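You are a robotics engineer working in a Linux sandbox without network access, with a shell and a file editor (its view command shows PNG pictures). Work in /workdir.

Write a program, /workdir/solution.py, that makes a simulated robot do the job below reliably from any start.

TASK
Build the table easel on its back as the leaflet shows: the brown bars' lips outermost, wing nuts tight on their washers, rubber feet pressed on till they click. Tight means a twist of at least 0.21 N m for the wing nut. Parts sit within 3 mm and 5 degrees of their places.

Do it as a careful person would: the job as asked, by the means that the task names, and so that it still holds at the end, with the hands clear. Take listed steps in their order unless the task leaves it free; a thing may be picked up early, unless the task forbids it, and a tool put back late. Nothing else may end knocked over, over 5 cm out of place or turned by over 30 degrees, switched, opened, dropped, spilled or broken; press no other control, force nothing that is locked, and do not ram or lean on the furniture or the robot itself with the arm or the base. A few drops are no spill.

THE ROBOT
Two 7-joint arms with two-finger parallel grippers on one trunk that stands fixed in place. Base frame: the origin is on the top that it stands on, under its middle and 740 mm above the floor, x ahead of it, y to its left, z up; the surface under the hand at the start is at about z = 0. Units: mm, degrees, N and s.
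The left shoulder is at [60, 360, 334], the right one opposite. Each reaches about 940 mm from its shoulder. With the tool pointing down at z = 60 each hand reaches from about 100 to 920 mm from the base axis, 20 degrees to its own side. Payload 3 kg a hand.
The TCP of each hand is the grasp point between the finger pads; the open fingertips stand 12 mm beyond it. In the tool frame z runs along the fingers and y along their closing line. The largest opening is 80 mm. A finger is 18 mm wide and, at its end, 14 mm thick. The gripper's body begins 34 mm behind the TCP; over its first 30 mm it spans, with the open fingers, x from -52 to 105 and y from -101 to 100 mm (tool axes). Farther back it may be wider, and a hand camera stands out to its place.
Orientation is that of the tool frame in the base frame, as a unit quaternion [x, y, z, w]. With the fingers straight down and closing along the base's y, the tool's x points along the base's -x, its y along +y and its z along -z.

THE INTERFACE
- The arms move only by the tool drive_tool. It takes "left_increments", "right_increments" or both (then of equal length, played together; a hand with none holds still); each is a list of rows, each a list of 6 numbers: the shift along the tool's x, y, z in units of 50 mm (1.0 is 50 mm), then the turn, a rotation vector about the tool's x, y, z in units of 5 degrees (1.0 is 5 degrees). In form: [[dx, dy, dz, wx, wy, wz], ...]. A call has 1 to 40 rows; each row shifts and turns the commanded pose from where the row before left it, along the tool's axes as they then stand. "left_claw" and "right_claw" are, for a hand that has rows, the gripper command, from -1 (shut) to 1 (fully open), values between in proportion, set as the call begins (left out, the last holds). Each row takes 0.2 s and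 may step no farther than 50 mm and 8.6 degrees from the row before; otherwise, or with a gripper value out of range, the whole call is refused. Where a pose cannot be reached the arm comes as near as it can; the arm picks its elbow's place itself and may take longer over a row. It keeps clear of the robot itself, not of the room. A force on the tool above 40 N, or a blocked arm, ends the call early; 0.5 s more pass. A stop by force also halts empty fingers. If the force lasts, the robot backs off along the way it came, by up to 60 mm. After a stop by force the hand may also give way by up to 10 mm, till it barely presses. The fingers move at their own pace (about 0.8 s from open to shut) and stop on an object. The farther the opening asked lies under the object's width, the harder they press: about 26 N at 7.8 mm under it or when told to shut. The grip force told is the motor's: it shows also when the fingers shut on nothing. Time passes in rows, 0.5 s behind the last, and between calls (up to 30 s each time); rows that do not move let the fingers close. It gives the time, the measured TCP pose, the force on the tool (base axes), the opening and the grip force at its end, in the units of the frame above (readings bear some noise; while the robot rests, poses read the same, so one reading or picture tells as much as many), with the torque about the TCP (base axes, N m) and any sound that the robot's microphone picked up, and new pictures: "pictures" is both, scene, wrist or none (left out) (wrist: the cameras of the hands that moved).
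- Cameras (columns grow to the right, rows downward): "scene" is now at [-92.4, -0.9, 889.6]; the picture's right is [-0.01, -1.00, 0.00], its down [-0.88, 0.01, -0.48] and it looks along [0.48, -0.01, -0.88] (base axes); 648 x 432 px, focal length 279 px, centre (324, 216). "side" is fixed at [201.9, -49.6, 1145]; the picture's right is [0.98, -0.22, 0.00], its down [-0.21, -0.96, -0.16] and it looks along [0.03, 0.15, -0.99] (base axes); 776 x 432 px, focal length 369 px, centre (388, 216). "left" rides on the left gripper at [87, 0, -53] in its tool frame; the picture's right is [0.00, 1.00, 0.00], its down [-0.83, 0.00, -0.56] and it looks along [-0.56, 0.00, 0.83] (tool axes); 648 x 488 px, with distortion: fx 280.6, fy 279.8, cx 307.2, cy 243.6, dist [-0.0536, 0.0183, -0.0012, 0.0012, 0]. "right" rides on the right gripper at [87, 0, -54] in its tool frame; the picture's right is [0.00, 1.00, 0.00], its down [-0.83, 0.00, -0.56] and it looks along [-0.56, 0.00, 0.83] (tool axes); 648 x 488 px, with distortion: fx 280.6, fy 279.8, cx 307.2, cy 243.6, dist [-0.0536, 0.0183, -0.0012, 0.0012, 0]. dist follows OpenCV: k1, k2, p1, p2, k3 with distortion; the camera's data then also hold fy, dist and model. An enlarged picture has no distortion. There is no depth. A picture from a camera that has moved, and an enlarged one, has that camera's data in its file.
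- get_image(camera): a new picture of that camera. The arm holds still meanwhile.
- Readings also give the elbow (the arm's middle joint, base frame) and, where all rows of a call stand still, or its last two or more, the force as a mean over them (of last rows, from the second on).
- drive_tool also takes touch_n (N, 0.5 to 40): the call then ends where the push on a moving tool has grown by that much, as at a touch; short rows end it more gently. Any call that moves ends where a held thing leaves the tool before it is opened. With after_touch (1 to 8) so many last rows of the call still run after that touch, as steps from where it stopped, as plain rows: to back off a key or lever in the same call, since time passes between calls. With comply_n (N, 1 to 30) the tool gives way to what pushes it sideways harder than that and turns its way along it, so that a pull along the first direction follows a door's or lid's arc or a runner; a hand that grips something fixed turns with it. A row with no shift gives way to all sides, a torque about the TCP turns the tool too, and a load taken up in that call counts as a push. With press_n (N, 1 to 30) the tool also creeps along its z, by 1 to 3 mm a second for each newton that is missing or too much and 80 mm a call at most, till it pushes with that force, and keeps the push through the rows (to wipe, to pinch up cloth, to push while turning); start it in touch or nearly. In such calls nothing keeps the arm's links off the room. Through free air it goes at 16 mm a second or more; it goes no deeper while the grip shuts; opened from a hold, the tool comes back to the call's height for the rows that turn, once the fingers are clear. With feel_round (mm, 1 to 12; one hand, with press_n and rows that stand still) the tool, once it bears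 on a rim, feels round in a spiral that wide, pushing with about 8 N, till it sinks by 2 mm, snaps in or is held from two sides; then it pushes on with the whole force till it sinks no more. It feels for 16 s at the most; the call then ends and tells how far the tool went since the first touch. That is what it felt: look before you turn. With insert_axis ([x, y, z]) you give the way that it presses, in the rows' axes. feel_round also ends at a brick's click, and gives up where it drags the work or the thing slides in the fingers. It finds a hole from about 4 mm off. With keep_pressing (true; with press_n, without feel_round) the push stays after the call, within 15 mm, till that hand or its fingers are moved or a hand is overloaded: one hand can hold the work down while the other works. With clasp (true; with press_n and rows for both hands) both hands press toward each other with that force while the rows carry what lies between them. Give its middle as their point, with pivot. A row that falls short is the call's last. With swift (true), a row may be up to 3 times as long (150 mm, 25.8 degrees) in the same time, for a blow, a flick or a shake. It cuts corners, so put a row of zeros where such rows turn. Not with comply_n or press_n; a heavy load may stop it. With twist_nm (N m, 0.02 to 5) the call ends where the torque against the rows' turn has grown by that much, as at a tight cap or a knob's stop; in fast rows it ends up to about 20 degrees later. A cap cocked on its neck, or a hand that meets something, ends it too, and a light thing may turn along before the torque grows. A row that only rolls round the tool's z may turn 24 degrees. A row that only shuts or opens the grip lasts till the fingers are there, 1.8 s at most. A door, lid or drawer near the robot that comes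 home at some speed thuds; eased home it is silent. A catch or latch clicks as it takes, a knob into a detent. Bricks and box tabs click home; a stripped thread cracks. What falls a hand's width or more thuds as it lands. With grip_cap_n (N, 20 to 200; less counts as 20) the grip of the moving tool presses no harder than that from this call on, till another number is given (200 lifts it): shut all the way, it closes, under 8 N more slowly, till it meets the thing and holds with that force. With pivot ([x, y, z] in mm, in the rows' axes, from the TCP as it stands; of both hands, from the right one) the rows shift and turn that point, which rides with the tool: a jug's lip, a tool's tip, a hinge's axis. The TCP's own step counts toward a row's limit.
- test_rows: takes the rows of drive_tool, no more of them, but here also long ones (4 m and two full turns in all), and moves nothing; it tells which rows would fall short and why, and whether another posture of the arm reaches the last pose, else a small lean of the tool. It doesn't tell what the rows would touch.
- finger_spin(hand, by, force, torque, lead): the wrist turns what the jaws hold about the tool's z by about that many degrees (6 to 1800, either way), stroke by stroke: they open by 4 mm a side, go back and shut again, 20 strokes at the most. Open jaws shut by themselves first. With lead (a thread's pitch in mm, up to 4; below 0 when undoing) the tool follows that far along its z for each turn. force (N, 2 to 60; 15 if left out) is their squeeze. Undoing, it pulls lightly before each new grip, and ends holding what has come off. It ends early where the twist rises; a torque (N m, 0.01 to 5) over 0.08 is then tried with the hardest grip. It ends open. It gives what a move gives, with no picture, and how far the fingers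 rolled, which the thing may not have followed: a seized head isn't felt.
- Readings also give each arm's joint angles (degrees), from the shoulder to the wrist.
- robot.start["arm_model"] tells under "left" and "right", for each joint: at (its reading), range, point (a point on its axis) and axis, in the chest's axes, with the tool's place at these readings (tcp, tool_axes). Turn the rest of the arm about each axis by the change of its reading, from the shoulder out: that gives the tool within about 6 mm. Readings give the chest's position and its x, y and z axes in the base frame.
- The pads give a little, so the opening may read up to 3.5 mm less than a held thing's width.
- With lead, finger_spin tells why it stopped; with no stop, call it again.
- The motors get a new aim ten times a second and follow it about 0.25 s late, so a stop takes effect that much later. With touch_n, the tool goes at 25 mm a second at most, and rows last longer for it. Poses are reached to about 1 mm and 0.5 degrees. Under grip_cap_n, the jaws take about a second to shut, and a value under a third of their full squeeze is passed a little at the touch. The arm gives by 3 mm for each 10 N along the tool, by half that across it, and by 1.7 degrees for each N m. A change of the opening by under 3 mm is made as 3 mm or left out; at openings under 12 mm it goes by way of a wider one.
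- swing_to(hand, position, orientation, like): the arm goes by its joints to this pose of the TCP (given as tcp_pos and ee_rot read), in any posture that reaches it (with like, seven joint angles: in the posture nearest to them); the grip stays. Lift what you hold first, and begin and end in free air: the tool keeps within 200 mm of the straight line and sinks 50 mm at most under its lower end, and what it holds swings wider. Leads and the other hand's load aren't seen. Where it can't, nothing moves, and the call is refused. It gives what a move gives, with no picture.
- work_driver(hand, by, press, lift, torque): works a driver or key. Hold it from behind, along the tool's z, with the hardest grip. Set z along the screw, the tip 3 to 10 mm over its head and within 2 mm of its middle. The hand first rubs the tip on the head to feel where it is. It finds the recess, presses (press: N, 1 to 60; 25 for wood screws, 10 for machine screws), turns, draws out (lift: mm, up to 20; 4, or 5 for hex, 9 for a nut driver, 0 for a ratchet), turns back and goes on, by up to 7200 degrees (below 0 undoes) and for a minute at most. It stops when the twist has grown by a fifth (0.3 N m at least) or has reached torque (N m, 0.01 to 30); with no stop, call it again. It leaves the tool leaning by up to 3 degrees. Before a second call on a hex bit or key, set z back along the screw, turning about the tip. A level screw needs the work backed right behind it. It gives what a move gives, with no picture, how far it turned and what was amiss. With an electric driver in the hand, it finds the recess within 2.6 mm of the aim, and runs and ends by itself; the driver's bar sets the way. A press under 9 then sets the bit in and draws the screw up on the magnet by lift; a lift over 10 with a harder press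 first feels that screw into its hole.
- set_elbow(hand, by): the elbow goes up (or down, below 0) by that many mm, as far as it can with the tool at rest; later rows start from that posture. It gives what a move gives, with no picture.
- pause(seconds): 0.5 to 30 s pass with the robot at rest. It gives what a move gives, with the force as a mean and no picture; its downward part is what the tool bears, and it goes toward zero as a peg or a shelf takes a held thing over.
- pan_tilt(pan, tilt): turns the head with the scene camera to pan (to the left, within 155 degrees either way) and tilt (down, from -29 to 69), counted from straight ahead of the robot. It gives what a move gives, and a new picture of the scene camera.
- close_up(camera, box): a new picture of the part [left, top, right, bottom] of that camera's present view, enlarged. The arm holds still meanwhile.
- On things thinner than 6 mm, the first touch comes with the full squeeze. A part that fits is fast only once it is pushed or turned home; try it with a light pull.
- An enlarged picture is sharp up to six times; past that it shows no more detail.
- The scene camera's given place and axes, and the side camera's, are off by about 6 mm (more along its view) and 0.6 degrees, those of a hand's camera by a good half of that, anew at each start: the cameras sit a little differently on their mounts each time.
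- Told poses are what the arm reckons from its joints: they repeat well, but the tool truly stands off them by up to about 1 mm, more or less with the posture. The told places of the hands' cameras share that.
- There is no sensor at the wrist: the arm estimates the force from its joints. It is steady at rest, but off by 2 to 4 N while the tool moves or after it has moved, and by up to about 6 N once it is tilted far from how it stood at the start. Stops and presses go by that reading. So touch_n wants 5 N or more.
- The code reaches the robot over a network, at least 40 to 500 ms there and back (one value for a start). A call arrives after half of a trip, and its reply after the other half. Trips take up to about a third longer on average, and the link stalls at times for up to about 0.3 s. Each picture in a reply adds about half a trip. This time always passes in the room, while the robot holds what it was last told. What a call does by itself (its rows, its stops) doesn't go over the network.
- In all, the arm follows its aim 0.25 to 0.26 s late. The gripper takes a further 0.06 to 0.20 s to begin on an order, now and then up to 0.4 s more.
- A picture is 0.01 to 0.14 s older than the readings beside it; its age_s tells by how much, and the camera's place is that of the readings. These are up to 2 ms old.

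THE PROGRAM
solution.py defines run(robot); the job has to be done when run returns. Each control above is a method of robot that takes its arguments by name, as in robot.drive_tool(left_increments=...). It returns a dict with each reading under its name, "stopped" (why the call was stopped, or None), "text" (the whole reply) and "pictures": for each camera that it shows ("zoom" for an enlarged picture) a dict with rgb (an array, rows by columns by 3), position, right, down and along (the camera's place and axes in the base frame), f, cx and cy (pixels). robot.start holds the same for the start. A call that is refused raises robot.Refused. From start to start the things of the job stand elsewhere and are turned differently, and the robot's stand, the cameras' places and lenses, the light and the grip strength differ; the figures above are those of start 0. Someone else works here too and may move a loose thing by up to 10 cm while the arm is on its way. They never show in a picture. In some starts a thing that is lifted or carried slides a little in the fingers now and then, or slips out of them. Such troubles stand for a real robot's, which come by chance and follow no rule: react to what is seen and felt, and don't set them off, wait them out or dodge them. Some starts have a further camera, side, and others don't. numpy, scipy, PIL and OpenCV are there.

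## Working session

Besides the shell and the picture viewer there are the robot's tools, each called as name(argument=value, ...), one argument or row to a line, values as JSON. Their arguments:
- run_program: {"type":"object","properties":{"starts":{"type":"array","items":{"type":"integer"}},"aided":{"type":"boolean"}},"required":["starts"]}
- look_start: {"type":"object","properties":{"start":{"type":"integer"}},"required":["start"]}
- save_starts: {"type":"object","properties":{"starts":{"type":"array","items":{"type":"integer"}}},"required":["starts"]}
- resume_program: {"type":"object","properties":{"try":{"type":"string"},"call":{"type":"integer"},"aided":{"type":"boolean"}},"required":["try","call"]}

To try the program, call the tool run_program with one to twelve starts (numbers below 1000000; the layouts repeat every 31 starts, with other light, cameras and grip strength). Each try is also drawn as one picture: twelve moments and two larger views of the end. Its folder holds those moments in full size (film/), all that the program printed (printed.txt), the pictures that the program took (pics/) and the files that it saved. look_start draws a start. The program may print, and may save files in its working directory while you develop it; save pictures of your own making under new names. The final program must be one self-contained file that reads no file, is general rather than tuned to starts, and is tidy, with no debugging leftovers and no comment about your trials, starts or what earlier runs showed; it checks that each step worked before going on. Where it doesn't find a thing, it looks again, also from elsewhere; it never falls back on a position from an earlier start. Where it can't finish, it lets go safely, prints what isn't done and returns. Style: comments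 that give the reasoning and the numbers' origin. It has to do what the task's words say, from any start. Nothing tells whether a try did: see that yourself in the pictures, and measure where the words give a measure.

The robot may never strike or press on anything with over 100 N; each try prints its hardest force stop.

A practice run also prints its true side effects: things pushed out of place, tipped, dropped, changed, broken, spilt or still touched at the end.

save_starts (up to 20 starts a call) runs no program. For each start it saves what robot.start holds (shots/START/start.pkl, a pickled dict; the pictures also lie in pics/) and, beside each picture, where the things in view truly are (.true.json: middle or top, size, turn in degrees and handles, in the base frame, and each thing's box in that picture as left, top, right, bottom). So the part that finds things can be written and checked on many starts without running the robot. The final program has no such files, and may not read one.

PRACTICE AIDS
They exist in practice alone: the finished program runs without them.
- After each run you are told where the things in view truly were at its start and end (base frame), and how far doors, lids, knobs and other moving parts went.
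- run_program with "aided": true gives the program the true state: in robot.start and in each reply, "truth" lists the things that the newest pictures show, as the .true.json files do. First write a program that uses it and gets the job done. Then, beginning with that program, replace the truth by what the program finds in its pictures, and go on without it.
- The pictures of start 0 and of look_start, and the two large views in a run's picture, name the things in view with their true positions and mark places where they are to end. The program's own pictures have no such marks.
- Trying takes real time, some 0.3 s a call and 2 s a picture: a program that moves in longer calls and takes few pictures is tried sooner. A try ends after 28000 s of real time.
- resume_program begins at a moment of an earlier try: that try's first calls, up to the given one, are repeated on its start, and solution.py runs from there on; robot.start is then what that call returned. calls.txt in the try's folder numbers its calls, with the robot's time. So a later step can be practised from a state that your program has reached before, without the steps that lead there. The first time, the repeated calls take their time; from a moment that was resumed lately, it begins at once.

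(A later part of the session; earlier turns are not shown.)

View /workdir/pics/a.png

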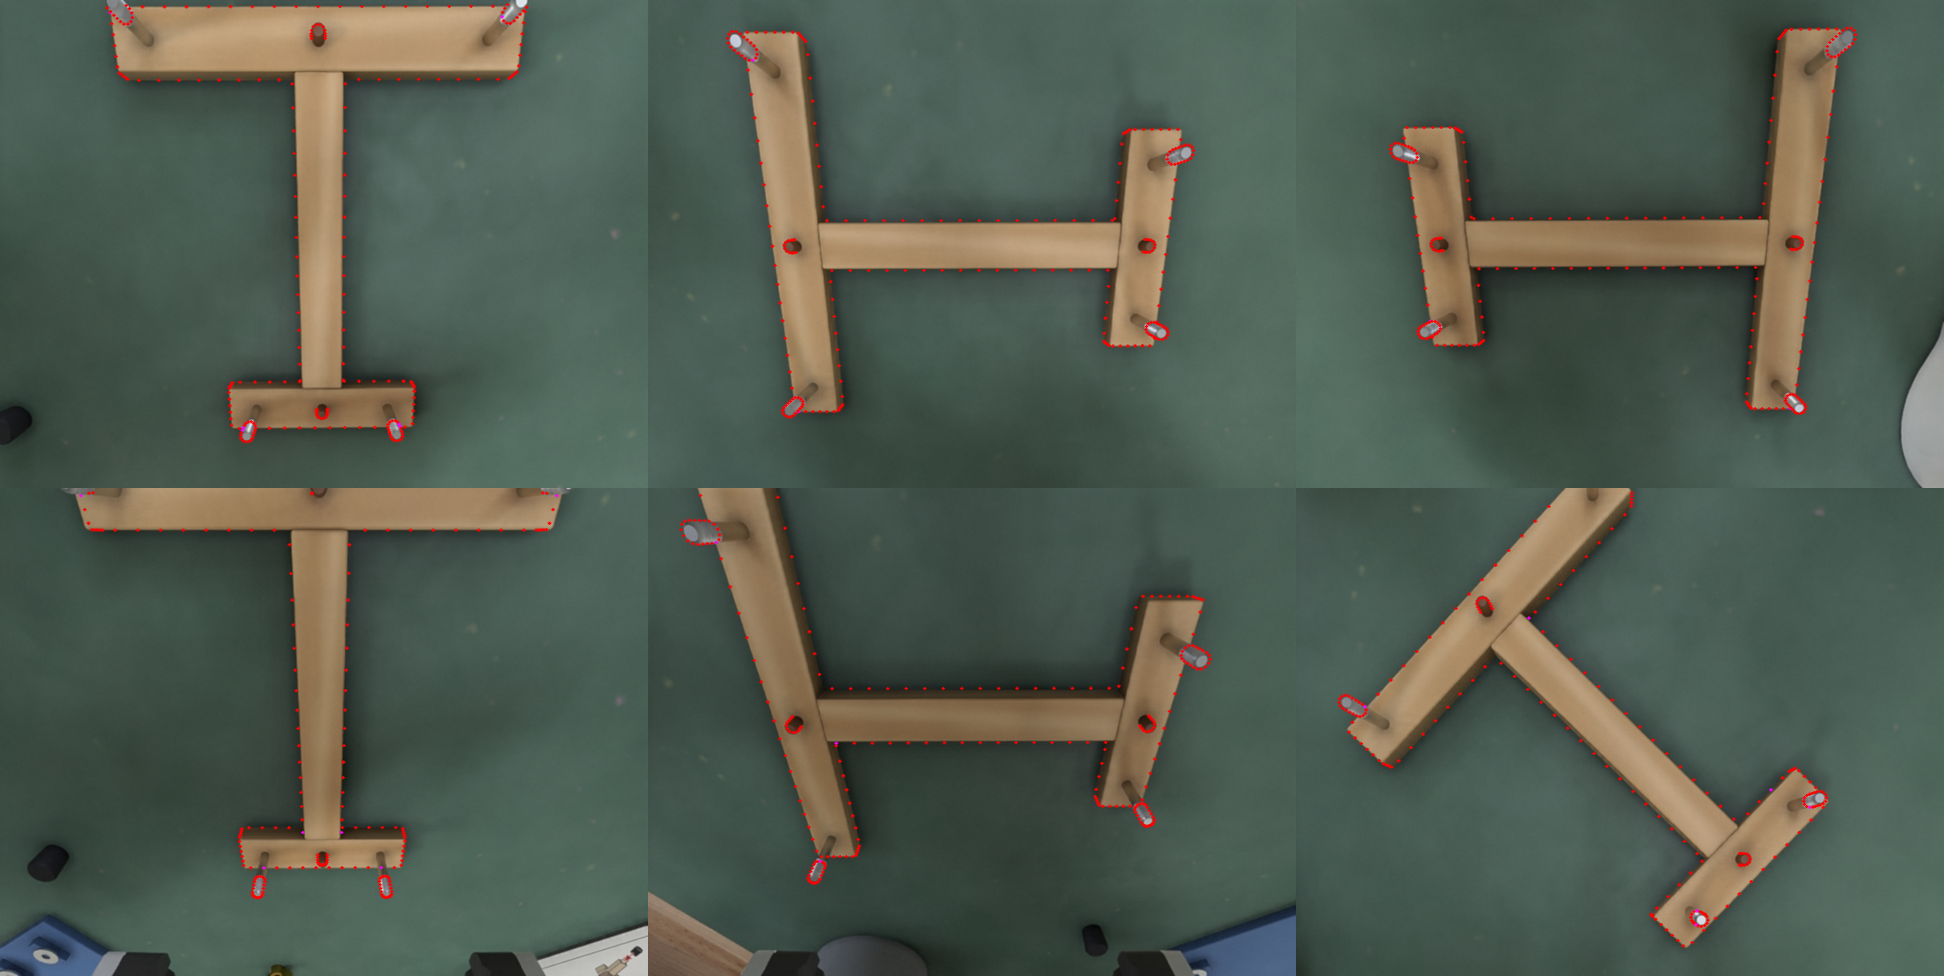

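```bash
cd /workdir && ls && wc -l src/*.py && cat src/a_base.py src/b_arm.py
```

```text
build.py
dbg.py
ex
fix_r0.pkl
lay.py
mont.py
pics
runs
shots
solution.py
src
start0
t.py
   80 src/a_base.py
  105 src/b_arm.py
  108 src/c_shapes.py
  190 src/d_view.py
  483 total
import itertools

import cv2
import numpy as np
from scipy import ndimage
from scipy.optimize import least_squares
from scipy.spatial import ConvexHull
from scipy.spatial.transform import Rotation

HANDS = ("left", "right")
OTHER = {"left": "right", "right": "left"}


class Trouble(Exception):
    """A step did not work; the caller tries another way or gives up."""


# ---------------------------------------------------------------- poses
# A pose is a 4 x 4 matrix; lengths are in mm and angles in degrees.

def shift(x=0.0, y=0.0, z=0.0):
    T = np.eye(4)
    T[:3, 3] = x, y, z
    return T


def turn(axis, angle):
    i, j = {"x": (1, 2), "y": (2, 0), "z": (0, 1)}[axis]
    c, s = np.cos(np.radians(angle)), np.sin(np.radians(angle))
    T = np.eye(4)
    T[i, i], T[i, j], T[j, i], T[j, j] = c, -s, s, c
    return T


def twist(v):
    """The pose for a shift v[:3] and a rotation vector v[3:]."""
    T = shift(*v[:3])
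    T[:3, :3] = Rotation.from_rotvec(v[3:], degrees=True).as_matrix()
    return T


def untwist(T):
    return np.r_[T[:3, 3], Rotation.from_matrix(T[:3, :3]).as_rotvec(degrees=True)]


def inv(T):
    out = np.eye(4)
    out[:3, :3] = T[:3, :3].T
    out[:3, 3] = -T[:3, :3].T @ T[:3, 3]
    return out


def carry(T, points):
    return np.asarray(points, float) @ T[:3, :3].T + T[:3, 3]


def flat(x, y, z=0.0, yaw=0.0):
    return shift(x, y, z) @ turn("z", yaw)


def heading(v):
    return np.degrees(np.arctan2(v[1], v[0]))


def wrap(angle):
    return (angle + 180) % 360 - 180


def norm(v):
    return np.linalg.norm(v, axis=-1)


def down(point, yaw, tilt=0.0):
    """Tool pose with the fingers down and the camera's side toward yaw; tilt raises that side."""
    return flat(*point, yaw) @ turn("x", 180) @ turn("y", tilt)


def raised(T, by):
    return shift(z=by) @ T


# ---------------------------------------------------------------- the arms
# Link lengths and joint ranges are those of robot.start["arm_model"], put in Denavit-Hartenberg
# form (a, d, alpha). A joint reading r stands for the angle SIGN * r + ZERO.

SHOULDER = {"left": np.array([60.0, 360, 334]), "right": np.array([60.0, -360, 334])}
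SIGN = {"left": np.array([-1, 1, -1, -1, -1, -1, -1]), "right": np.array([1, 1, 1, -1, 1, -1, 1])}
ZERO = np.array([0, 0, 0, 0, 0, 180, 45])
LINKS = [(0, 0, 0), (0, 0, -90), (0, 316, 90), (82.5, 0, 90), (-82.5, 384, -90), (0, 0, 90), (88, 0, 90)]
TOOL = shift(z=207) @ turn("z", 135)
RANGE = np.array([[-164, 164], [-99, 99], [-164, 164], [-174, -6], [-164, 164], [1, 213], [-164, 164]])

# Balls (x, y, z, radius) that fill the seven links and the hand, each in its own frame.
BALLS = [
    [(0, -70, 0, 58), (0, -30, 0, 60), (0, 0, -70, 60), (0, 0, -120, 60), (0, 0, -170, 60)],
    [(0, 0, 30, 60), (0, 0, 70, 58), (0, -70, 0, 58), (0, -120, 0, 58), (0, -170, 0, 58)],
    [(0, 0, -60, 55), (0, 0, -100, 60), (80, 55, 0, 55), (80, 20, 0, 55)],
    [(0, 0, 20, 55), (0, 0, 55, 55), (-80, 95, 0, 58), (-80, 60, 0, 55)],
    [(0, 0, -260, 56), (0, 0, -220, 55), (0, 50, -180, 42), (0, 80, -130, 30), (0, 88, -80, 30), (0, 35, 0, 50), (0, 78, 0, 50)],
    [(0, 0, 5, 50), (86, 35, 0, 47), (86, -10, 0, 47)],
    [(0, 0, 70, 46), (35, 35, 82, 30), (55, 55, 84, 25)],
    [(0, y, z, 24) for y in (-80, -48, -16, 16, 48, 80) for z in (-54, -86)]
    + [(88, 0, -63, 21), (55, 0, -80, 14), (-40, 0, -62, 23)],
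]
BALL_LINK = np.array([i for i, link in enumerate(BALLS) for _ in link])
BALL_AT = np.array([ball for link in BALLS for ball in link], float)
# What never moves: the two arms' plinths and the camera mast between them with its clamp.
FIXED = np.array(
    [(60 + x, side + y, z, r) for side in (360, -360)
     for x, y, z, r in [(0, 0, 35, 74), (0, 0, 95, 68), (-60, 45, 20, 60), (-60, -45, 20, 60), (-70, 0, 65, 62)]]
    + [(0, 0, 25, 48), (0, 0, 70, 42), (40, 0, 110, 30), (-5, 0, 115, 36), (-70, 0, 120, 38)]
    + [(-10 - 0.25 * rise, 0, 150 + rise, 26) for rise in range(0, 760, 38)], float)


def link_frames(hand, q):
    """Frames of the seven links and of the tool for the postures q: (n, 8, 4, 4)."""
    q = np.radians(np.atleast_2d(q))
    T, frames = shift(*SHOULDER[hand]), []
    for i, (a, d, alpha) in enumerate(LINKS):
        J = np.tile(np.eye(4), (len(q), 1, 1))
        J[:, 0, 0] = J[:, 1, 1] = np.cos(q[:, i])
        J[:, 1, 0] = np.sin(q[:, i])
        J[:, 0, 1] = -J[:, 1, 0]
        T = T @ (turn("x", alpha) @ shift(a, 0, d)) @ J
        frames.append(T)
    return np.stack(frames + [T @ TOOL], 1)


def solve_arm(hand, T):
    """All postures that reach T, in closed form for every third degree of the last joint.

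    The last joint fixes the wrist centre, whose distance from the shoulder gives the elbow's bend;
    the forearm lies square to the sixth axis (two ways), and the shoulder follows (two ways).
    """
    def dot(a, b):
        return (a * b).sum(-1, keepdims=True)

    x7, y7, z7, centre = (T @ inv(TOOL))[:3].T
    q7 = np.radians(np.repeat(np.arange(-162, 163, 3.0), 4))[:, None]
    wrist_way = np.resize([1, 1, -1, -1], len(q7))[:, None]
    shoulder_way = np.resize([1, -1], len(q7))[:, None]
    x6, z6 = np.cos(q7) * x7 - np.sin(q7) * y7, np.sin(q7) * x7 + np.cos(q7) * y7
    reach = centre - 88 * x6 - SHOULDER[hand]
    upper, fore, offset = 316, 384, 82.5
    a, b = upper * fore - offset ** 2, offset * (upper + fore)
    with np.errstate(invalid="ignore", divide="ignore"):
        spare = dot(reach, reach) - upper ** 2 - fore ** 2 - 2 * offset ** 2
        q4 = -np.arccos(spare / 2 / np.hypot(a, b)) - np.arctan2(b, a)
        s, c = np.sin(q4), np.cos(q4)
        across, along = upper * s + offset * c - offset, upper * c - offset * s + fore
        u, v = dot(x6, reach), -dot(z7, reach)
        q6 = np.arctan2(u, v) + wrist_way * np.arccos(along / np.hypot(u, v))
        z5, x5 = np.sin(q6) * x6 - np.cos(q6) * z7, np.cos(q6) * x6 + np.sin(q6) * z7
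        x4 = (reach - along * z5) / across
        q5 = np.arctan2(dot(x4, z6), dot(x4, x5))
        z3, x3 = s * x4 + c * z5, c * x4 - s * z5
        q2 = shoulder_way * np.arccos(z3[:, 2:])
        q1 = np.arctan2(shoulder_way * z3[:, 1:2], shoulder_way * z3[:, :1])
        x2 = np.c_[np.cos(q2) * np.cos(q1), np.cos(q2) * np.sin(q1), -np.sin(q2)]
        q3 = np.arctan2(dot(x3, np.c_[-np.sin(q1), np.cos(q1), 0 * q1]), dot(x3, x2))
        q = np.degrees(np.c_[q1, q2, q3, q4, q5, q6, q7])
        q[:, 5] = (q[:, 5] + 70) % 360 - 70
    return q[((q >= RANGE[:, 0]) & (q <= RANGE[:, 1])).all(1)]


def awkwardness(q):
    """0 for a plain elbow-up posture; grows with twisted links and near the joints' ends."""
    room = np.minimum(q - RANGE[:, 0], RANGE[:, 1] - q)
    wanted = np.array([20, 12, 20, 8, 20, 15, 15])
    return (6 * (np.maximum(0, 1 - room / wanted) ** 2).sum(-1)
            + (q[..., 2] / 50) ** 2 + (q[..., 4] / 70) ** 2 + (q[..., 0] / 130) ** 2)


def arm_balls(frames, extra):
    """Centres (n, m, 3) and radii of an arm's balls; extra ones ride with the tool."""
    balls = np.vstack([BALL_AT, extra])
    F = frames[:, np.r_[BALL_LINK, [7] * len(extra)].astype(int)]
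    return np.einsum("nmij,mj->nmi", F[..., :3, :3], balls[:, :3]) + F[..., :3, 3], balls[:, 3]


def gap(a, ra, b, rb):
    """Least distance between two sets of balls, for each posture."""
    squares = (a * a).sum(-1)[..., None] + (b * b).sum(-1)[..., None, :] - 2 * a @ np.swapaxes(b, -1, -2)
    return (np.sqrt(np.maximum(squares, 0)) - ra[:, None] - rb).min((-2, -1))
```

```bash
cd /workdir && cat src/c_shapes.py src/d_view.py dbg.py build.py lay.py
```

```text
# ---------------------------------------------------------------- the parts
# Sizes are those of the kit, measured in the hand cameras' pictures. Every part has z up and its
# origin on its underside, midway between its holes.

class Shape:
    """A part as convex solids, with points along the edges that a camera can find.

    solids: (corners, ink); rings: (centre, radius, ink outside), rims that face up;
    marks: (light point, dark point), which tell the part's ends and sides apart.
    """

    def __init__(self, solids, rings=(), marks=(), step=6.0):
        self.solids = [np.array(corners, float) for corners, _ in solids]
        self.inks = [ink for _, ink in solids]
        self.marks = np.array(marks, float).reshape(-1, 2, 3)
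        self.boxes = np.array([[s.min(0), s.max(0)] for s in self.solids])
        self.middle = (self.boxes[:, 0].min(0) + self.boxes[:, 1].max(0)) / 2
        self.radius = norm(np.vstack(self.solids) - self.middle).max()
        self.faces, rows = [], []
        for index, corners in enumerate(self.solids):
            hull = ConvexHull(corners)
            self.faces.append(np.unique(hull.equations.round(5), axis=0))
            normal = hull.equations[:, :3]
            for i, j in [(i, j) for i, near in enumerate(hull.neighbors) for j in near if i < j]:
                if normal[i] @ normal[j] < 0.9999:
                    a, b = corners[np.intersect1d(hull.simplices[i], hull.simplices[j])]
                    count = int(np.clip(norm(b - a) / 2.5, 1, 4) + norm(b - a) / step / 2)
                    rows += [(a + (b - a) * (k + 0.5) / count, (b - a) / norm(b - a), normal[i], normal[j],
                              index, self.inks[index]) for k in range(count)]
        for centre, radius, ink in rings:
            for angle in range(0, 360, 15):
                out, along, up = turn("z", angle)[:3, :3].T
                rows.append((centre + radius * out, along, up, -out, -1, ink))
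        self.point, self.along, self.face_a, self.face_b, self.solid, self.ink = map(np.array, zip(*rows))


def block(x0, x1, y0, y1, z0, z1):
    return list(itertools.product((x0, x1), (y0, y1), (z0, z1)))


def lathe(profile, T=np.eye(4), sides=24):
    """Corners of a round solid about T's z axis; profile lists (radius, height)."""
    angles = np.arange(sides) * 2 * np.pi / sides
    return carry(T, [(r * np.cos(a), r * np.sin(a), z) for r, z in profile for a in angles])


PLY = 12.0                                  # thickness of all the wooden parts
STUD_TOP, DOWEL_TOP = 50.0, 21.0
DOWELS = np.array([(-87.5, 0), (87.5, 0)])  # the frame's x runs from the long cross bar to the short one
STUDS = np.array([(-87.5, 75), (-87.5, -75), (87.5, 37), (87.5, -37)])
LEG_SPAN = norm(STUDS[2] - STUDS[0])
PEG_ROOT, PEG_TIP = -LEG_SPAN / 2 - 55, -LEG_SPAN / 2 - 69
WASHER_THICK, NUT_BOSS, FOOT_LONG = 1.6, 10.0, 20.0
BOARD_TOP, RIDGE_TOP = 9.0, 17.0

STUD_PROFILE = [(3, 37), (3, STUD_TOP - 1.2), (2, STUD_TOP)]


def drilled(solids, span, marks=(), bore=3.6):
    holes = [(side * span / 2, 0, PLY) for side in (1, -1)]
    beside = [((x + way * 9, 0, z), (x, 0, z)) for x, _, z in holes for way in (1, -1)]
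    return Shape(solids, [(np.array(hole), bore, "hole") for hole in holes], list(marks) or beside)


def lipped(half, span, lip_half, lip_thick, lip_top):
    """A brown bar; its pale lip stands along the edge at +y."""
    lip = 12 - lip_thick / 2
    return drilled([(block(-half, half, -12, 12, 0, PLY), "warm"),
                    (block(-lip_half, lip_half, 12 - lip_thick, 12, PLY, lip_top), "warm")], span,
                   [((x, lip, lip_top), (x * 3.2 if lip_half < 20 else x * 1.9, 0, PLY)) for x in (-0.7 * lip_half, 0.7 * lip_half)])


def wing(side):
    outline = [(4.6, 2.2), (11.5, 6.0), (16.5, 13.0), (16.0, 16.3), (12.0, 17.6), (4.6, 9.0)]
    return [(side * x, y, z) for x, z in outline for y in (-1.5, 1.5)]


SHAPES = {
    "frame": Shape(
        [(block(-99.5, -75.5, -90, 90, 0, PLY), "warm"), (block(75.5, 99.5, -52, 52, 0, PLY), "warm"),
         (block(-75.5, 75.5, -12, 12, 0, PLY), "warm")]
        + [(lathe([(3, PLY), (3, DOWEL_TOP - 1), (2.2, DOWEL_TOP)], shift(*d), 12), "hole") for d in DOWELS]
        + [(lathe(STUD_PROFILE, shift(*s), 12), "steel") for s in STUDS],
        marks=[((x, y + 9, PLY), (x, y, DOWEL_TOP - 2)) for x, y in DOWELS]),
    "mast": drilled([(block(-99.5, 162.5, -10, 10, 0, PLY) + block(180.5, 180.5, -4, 4, 0, PLY)[:4], "warm")], 175),
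    "leg": drilled([(block(PEG_ROOT, LEG_SPAN / 2 + 18, -9, 9, 0, PLY), "warm"),
                    (lathe([(5, PEG_TIP), (5, PEG_ROOT)], shift(z=PLY / 2) @ turn("y", 90), 16), "warm")], LEG_SPAN),
    "ledge": lipped(92, 150, 45, 6, 32),
    "bar": lipped(54, 74, 12, 8, 24),
    "washer": Shape([(lathe([(9, 0), (9, WASHER_THICK)]), "steel")], [(np.array([0, 0, WASHER_THICK]), 3.3, "rim")]),
    "nut": Shape([(lathe([(7, 0), (5.7, NUT_BOSS)]), "warm"), (wing(1), "warm"), (wing(-1), "warm")],
                 [(np.array([0, 0, NUT_BOSS]), 3.15, "rim")]),
    "foot": Shape([(lathe([(8.9, 0), (8.9, FOOT_LONG - 2), (7.7, FOOT_LONG)]), "black")]),
    "stud": Shape([(lathe(STUD_PROFILE, sides=16), "steel")]),
}


def hand_solids(opening):
    """The pads, the fingers' shanks and the hand's body in the tool frame, a little oversize."""
    solids = [block(-20, 20, -102, 102, -100, -33)]
    for side in (1, -1):
        inner = opening / 2 - 0.4
        pad = block(-9.6, 9.6, inner, inner + 15, -7.5, 12.5)
        shank = block(-9.6, 9.6, inner + 6, inner + 15.5, -7, -6) + block(-11.5, 11.5, inner + 10, inner + 27, -36, -22)
        solids += [np.array(pad) * (1, side, 1), np.array(shank) * (1, side, 1)]
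    return [np.array(solid, float) for solid in solids]


# ---------------------------------------------------------------- pictures

def ramp(value, low, high):
    return np.clip((value - low) / (high - low), 0, 1)


def tints(rgb):
    """Red and blue against green, as logarithms, so that shade does not change them."""
    log = np.log(rgb + 8.0)
    return log[..., 0] - log[..., 1], log[..., 2] - log[..., 1], log[..., 1]


def mat_colour(rgb):
    """The tints of the green mat in this camera: the yardstick for its colour cast."""
    red, blue, light = tints(cv2.blur(rgb, (5, 5)).astype(np.float32))
    green = (red < -0.13) & (blue < 0.05)
    if green.mean() < 0.03:
        return None
    return np.array([np.median(tint[green]) for tint in (red, blue, light)])


class View:
    """One picture, free of distortion, with the camera's pose and what hides things in it."""

    def __init__(self, picture, fix=np.eye(4), mat=None, tool=None, opening=80.0):
        rgb = np.ascontiguousarray(picture["rgb"][..., :3])
        self.f = np.array([picture["f"], picture.get("fy", picture["f"])])
        # The camera's data count from a pixel's corner, OpenCV from its middle.
        self.centre = np.array([picture["cx"], picture["cy"]]) - 0.5
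        if picture.get("dist") is not None:
            K = np.array([[self.f[0], 0, self.centre[0]], [0, self.f[1], self.centre[1]], [0, 0, 1]])
            rgb = cv2.undistort(rgb, K, np.array(picture["dist"], float))
        self.rgb = rgb.astype(np.float32)
        self.size = np.array(rgb.shape[1::-1])
        self.told = shift(*picture["position"])
        self.told[:3, :3] = Rotation.from_matrix(np.c_[picture["right"], picture["down"], picture["along"]]).as_matrix()
        self.T = self.told @ fix
        self.mat = mat_colour(rgb) if mat is None else mat
        self.tool = tool
        self.hiders = [] if tool is None else [carry(tool, solid) for solid in hand_solids(opening)]

    def project(self, points):
        p = carry(inv(self.T), points)
        return p[..., :2] / np.maximum(p[..., 2:], 1) * self.f + self.centre

    def ground(self, pixels, z):
        """Where the rays through these pixels meet the level z."""
        slope = (np.asarray(pixels, float) - self.centre) / self.f
        rays = np.concatenate([slope, np.ones_like(slope[..., :1])], -1) @ self.T[:3, :3].T
        return self.T[:3, 3] + rays * (z - self.T[2, 3]) / np.minimum(rays[..., 2:], -1e-3)

    def inside(self, pixels, margin=2):
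        return ((pixels >= margin) & (pixels <= self.size - 1 - margin)).all(-1)

    def colours(self, pixels):
        grid = np.asarray(pixels, np.float32).reshape(len(pixels), -1, 2)
        found = cv2.remap(self.rgb, grid, None, cv2.INTER_LINEAR, borderMode=cv2.BORDER_REPLICATE)
        return found.reshape(np.shape(pixels)[:-1] + (3,))

    def ink(self, rgb, name):
        """How surely (0 to 1) each colour is of this kind, judged against the mat's."""
        red, blue, light = (tint - base for tint, base in zip(tints(rgb), self.mat))
        warmth = red - blue
        if name == "warm":      # wood and brass have far more red than blue
            return ramp(warmth, 0.25, 0.45)
        if name == "mat":
            return ramp(-red, -0.2, -0.12) * ramp(-abs(blue), -0.3, -0.2)
        if name == "board":
            return ramp(-warmth, 0.2, 0.35)
        grey = ramp(red, 0.1, 0.2) * ramp(-abs(warmth - 0.08), -0.32, -0.2)
        if name == "black":
            return grey * ramp(-light, 0.1, 0.35)
        return grey

    def paint(self, solids, grow=0):
        """The mask of these convex solids (corners in the base frame)."""
        mask = np.zeros(self.size[::-1], np.uint8)
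        for corners in solids:
            hull = cv2.convexHull(np.clip(self.project(corners), -1e4, 1e4).astype(np.float32))
            cv2.fillConvexPoly(mask, (hull * 8).round().astype(np.int32), 1, shift=3)
        return cv2.dilate(mask, np.ones((2 * grow + 1,) * 2, np.uint8)) if grow else mask


def hidden(eye, points, faces):
    """Which points lie behind or within the convex solid with these faces, as seen from eye."""
    at_eye = faces[:, :3] @ eye + faces[:, 3]
    rate = (points - eye) @ faces[:, :3].T
    with np.errstate(divide="ignore", invalid="ignore"):
        crossing = -at_eye / rate
    enters = np.where(rate < 0, crossing, 0).max(1)
    leaves = np.where(rate > 0, crossing, 1).min(1)
    return np.minimum(leaves, 1) > enters


def find_edges(view, shape, T, reach, hiders=()):
    """Look across each visible edge of the shape at T, up to reach mm either way.

    Gives the shape's points, the pixels where their edges were found, the edges' normals in the
    picture, the mm for each pixel there, and a weight from 0 to 1 for each find.
    """
    eye = carry(inv(T), view.T[:3, 3])
    sight = eye - shape.point
    front_a, front_b = (sight * shape.face_a).sum(1) > 0, (sight * shape.face_b).sum(1) > 0
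    ring = shape.solid < 0
    keep = np.flatnonzero(np.where(ring, front_a, front_a != front_b))
    points = carry(T, shape.point[keep])
    pixels = view.project(points)
    scale = carry(inv(view.T), points)[:, 2] / view.f[0]
    seen = view.inside(pixels, 4) & (scale > 0)
    for index, faces in enumerate(shape.faces):
        own = (shape.solid[keep] == index) | (ring[keep] & (index == 0))
        seen &= own | ~hidden(eye, shape.point[keep], faces + (0, 0, 0, -0.15))
    for corners in list(view.hiders) + list(hiders):
        seen &= ~hidden(view.T[:3, 3], points, ConvexHull(corners).equations)
    keep, points, pixels, scale = keep[seen], points[seen], pixels[seen], scale[seen]
    if len(keep) < 3:
        return shape.point[:0], pixels[:0], pixels[:0], scale[:0], scale[:0]
    along = view.project(points + 0.1 * shape.along[keep] @ T[:3, :3].T) - pixels
    along /= norm(along)[:, None] + 1e-9
    normal = along[:, ::-1] * (1, -1)
    outward = np.where(ring[keep, None], shape.face_b[keep], shape.face_a[keep] + shape.face_b[keep])
    outward = view.project(points + 0.1 * outward @ T[:3, :3].T) - pixels
    normal *= np.sign((normal * outward).sum(1) + 1e-12)[:, None]

    stride = np.maximum(reach / scale / 12, 0.6)[:, None]
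    steps = np.arange(-15, 16)
    lines = pixels[:, None] + (steps * stride)[..., None] * normal[:, None]
    profile = sum(view.colours(lines + k * (stride * along)[:, None]) for k in (-1.2, 0, 1.2)) / 3
    before, after = profile[:, :-6], profile[:, 6:]
    contrast = norm(profile[:, 4:-2] - profile[:, 2:-4]) / (norm(profile[:, 3:-3]) + 60)
    # The part's own colour should end at its edge; a hole is darker than what surrounds it.
    right_way = np.full(contrast.shape, 0.5)
    for ink in set(shape.ink[keep]) - {"rim"}:
        rows = shape.ink[keep] == ink
        if ink == "hole":
            darker = np.log((before[rows].sum(-1) + 30) / (after[rows].sum(-1) + 30))
            right_way[rows] = ramp(np.where(ring[keep][rows, None], darker, -darker), 0, 0.3)
        else:
            right_way[rows] = np.maximum(view.ink(before[rows], ink) - view.ink(after[rows], ink), 0)
    distance = abs(steps[3:-3]) * stride * scale[:, None] / np.maximum(reach, 1.5 * scale[:, None])
    merit = np.sqrt(contrast) * (0.2 + right_way) * np.exp(-distance ** 2 / 2) * (distance <= 1.01)
    rows = np.arange(len(keep))
    best = np.clip(merit.argmax(1), 1, merit.shape[1] - 2)
    for _ in range(2):
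        best = np.clip(best - 1 + contrast[rows[:, None], best[:, None] + (-1, 0, 1)].argmax(1), 1, merit.shape[1] - 2)
    low, mid, high = (contrast[rows, best + k] for k in (-1, 0, 1))
    offset = steps[3:-3][best] + np.clip((high - low) / np.maximum(2 * (2 * mid - low - high), 1e-6), -0.5, 0.5)
    weight = ramp(mid, 0.015, 0.06) * (0.3 + 0.7 * ramp(right_way[rows, best], 0, 0.5))
    return shape.point[keep], pixels + offset[:, None] * stride * normal, normal, scale, weight


ON_TABLE = np.array([30, 30, 0, 0, 0, 30.0])


def fit(view, shape, T, give=ON_TABLE, reaches=(5, 3, 1.5, 0.8), hiders=(), axes=np.eye(3)):
    """Move the shape from T till its edges lie on the picture's.

    give: how far it may be off along and about the axes (mm, degrees; 0 holds it).
    Gives the pose, and the share of its visible edges that were found in place.
    """
    start, change, support = T, np.zeros(6), 0.0
    pivot = shift(*T[:3, 3])
    pivot[:3, :3] = axes

    def moved(v):
        return pivot @ twist(v) @ inv(pivot) @ start

    for reach in reaches:
        points, found, normal, scale, weight = find_edges(view, shape, T, reach, hiders)
        if len(points) < 8:
            return T, 0.0

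        def miss(v):
            return ((view.project(carry(moved(v), points)) - found) * normal).sum(1) * scale

        error = miss(change)
        slope = np.stack([(miss(change + 0.01 * unit) - error) / 0.01 * size if size else 0 * error
                          for unit, size in zip(np.eye(6), give)], 1)
        now = np.divide(change, give, out=np.zeros(6), where=np.array(give) > 0)
        step = np.zeros(6)
        for width in (1.0, 0.6, 0.4, 0.4):
            # Neighbouring edge points err alike, so each counts as uncertain by 0.4 mm.
            trust = weight / (1 + ((error + slope @ step) / np.maximum(width * reach / 2, scale / 2)) ** 2) ** 2 / 0.4 ** 2
            step = -np.linalg.solve((slope.T * trust) @ slope + np.eye(6), (slope.T * trust) @ error + now)
        change = change + step * give
        T = moved(change)
        support = float(np.mean(ramp(weight, 0, 0.6) * (abs(error + slope @ step) < np.maximum(0.6, 1.1 * scale))))
    return T, support

import pickle,glob,json,os,time
exec(''.join(open(f).read() for f in sorted(glob.glob('src/*.py'))))
np.set_printoptions(precision=2,suppress=True,linewidth=200)
def overlay(view,items,k=1,reach=1.0):
    im=cv2.resize(view.rgb.astype(np.uint8)[...,::-1].copy(),None,fx=k,fy=k,interpolation=cv2.INTER_CUBIC)
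    for shape,T in items:
        P,found,n,sc,w=find_edges(view,shape,T,reach)
        for p,f,ww in zip(view.project(carry(T,P)),found,w):
            cv2.circle(im,tuple(((p+.5)*k*8-4).astype(int)),8,(0,0,255) if ww>.3 else (255,0,255),-1,cv2.LINE_AA,3)
    return im
def grid(ims,cols,out='pics/a.png',w=None):
    if w: ims=[cv2.resize(i,(w,w*3//4),interpolation=cv2.INTER_AREA) for i in ims]
    ims=list(ims)
    while len(ims)%cols: ims.append(ims[0]*0)
    cv2.imwrite(out,np.vstack([np.hstack(ims[i:i+cols]) for i in range(0,len(ims),cols)]))
import sys,glob
parts=[f for f in sorted(glob.glob('src/*.py'))]
extra=[a for a in sys.argv[1:] if not a.startswith('-')]
out='lib.py' if '-l' in sys.argv else 'solution.py'
open(out,'w').write(''.join(open(f).read() for f in parts+extra))
import pickle,json,glob,numpy as np,cv2
def truth(i):
    out=[]
    for f in glob.glob(f'shots/{i}/pics/*.true.json'):
        for t in json.load(open(f))['things']:
            if 'yaw' not in t: print('NOYAW',i,t); continue
            if not any(o['name']==t['name'] and o['centre']==t['centre'] for o in out): out.append(t)
    return out
if __name__=='__main__':
    ims=[]
    for i in range(31):
        s=pickle.load(open(f'shots/{i}/start.pkl','rb'))
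        T=truth(i)
        print(i,list(s['pictures']),'head' if 'head pan, tilt' in s else '',np.round(s['left_tcp_pos']),np.round(s['right_tcp_pos']))
        print('    ',' | '.join(f"{t['name'].split()[-1]} {t['centre'][0]:.0f},{t['centre'][1]:.0f},{t['centre'][2]:.0f} y{t['yaw']:.0f}"+(f" t{t['tilt']}" if t['tilt'] and 'leg' not in t['name'] else '') for t in sorted(T,key=lambda t:t['name'])))
        im=np.full((330,480,3),255,np.uint8)
        P=lambda x,y:(int(240-y*0.27),int(270-x*0.33*0.82))
        for t in T:
            sx,sy,sz=t['size']
            if t['name']=='easel leg': sx,sy=266,18
            a=np.radians(t['yaw']);c=np.array(t['centre'][:2])
            R=np.array([[np.cos(a),-np.sin(a)],[np.sin(a),np.cos(a)]])
            pts=np.array([P(*(c+R@np.array([u*sx/2,v*sy/2]))) for u,v in((1,1),(1,-1),(-1,-1),(-1,1))])
            col={'frame':(0,0,255),'leg':(0,150,200),'mast':(0,150,0),'nut':(0,200,200),'foot':(0,0,0),'board':(255,0,0),'leaflet':(150,150,150)}.get(t['name'].split()[-1],(30,60,120))
            cv2.polylines(im,[pts],True,col,1)
            cv2.line(im,P(*c),P(*(c+R@np.array([sx/2,0]))),col,1)
        for y in(360,-360): cv2.circle(im,P(60,y),22,(100,100,100),1)
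        cv2.circle(im,P(0,0),12,(0,0,0),1)
        cv2.putText(im,str(i),(10,30),0,1,(255,0,0),2)
        ims.append(im[50:310])
        cv2.putText(ims[-1],str(i),(10,30),0,1,(255,0,0),2)
    ims.append(ims[0]*0)
    cv2.imwrite('pics/lay.png',np.vstack([np.hstack(ims[i:i+4]) for i in range(0,32,4)]))
```

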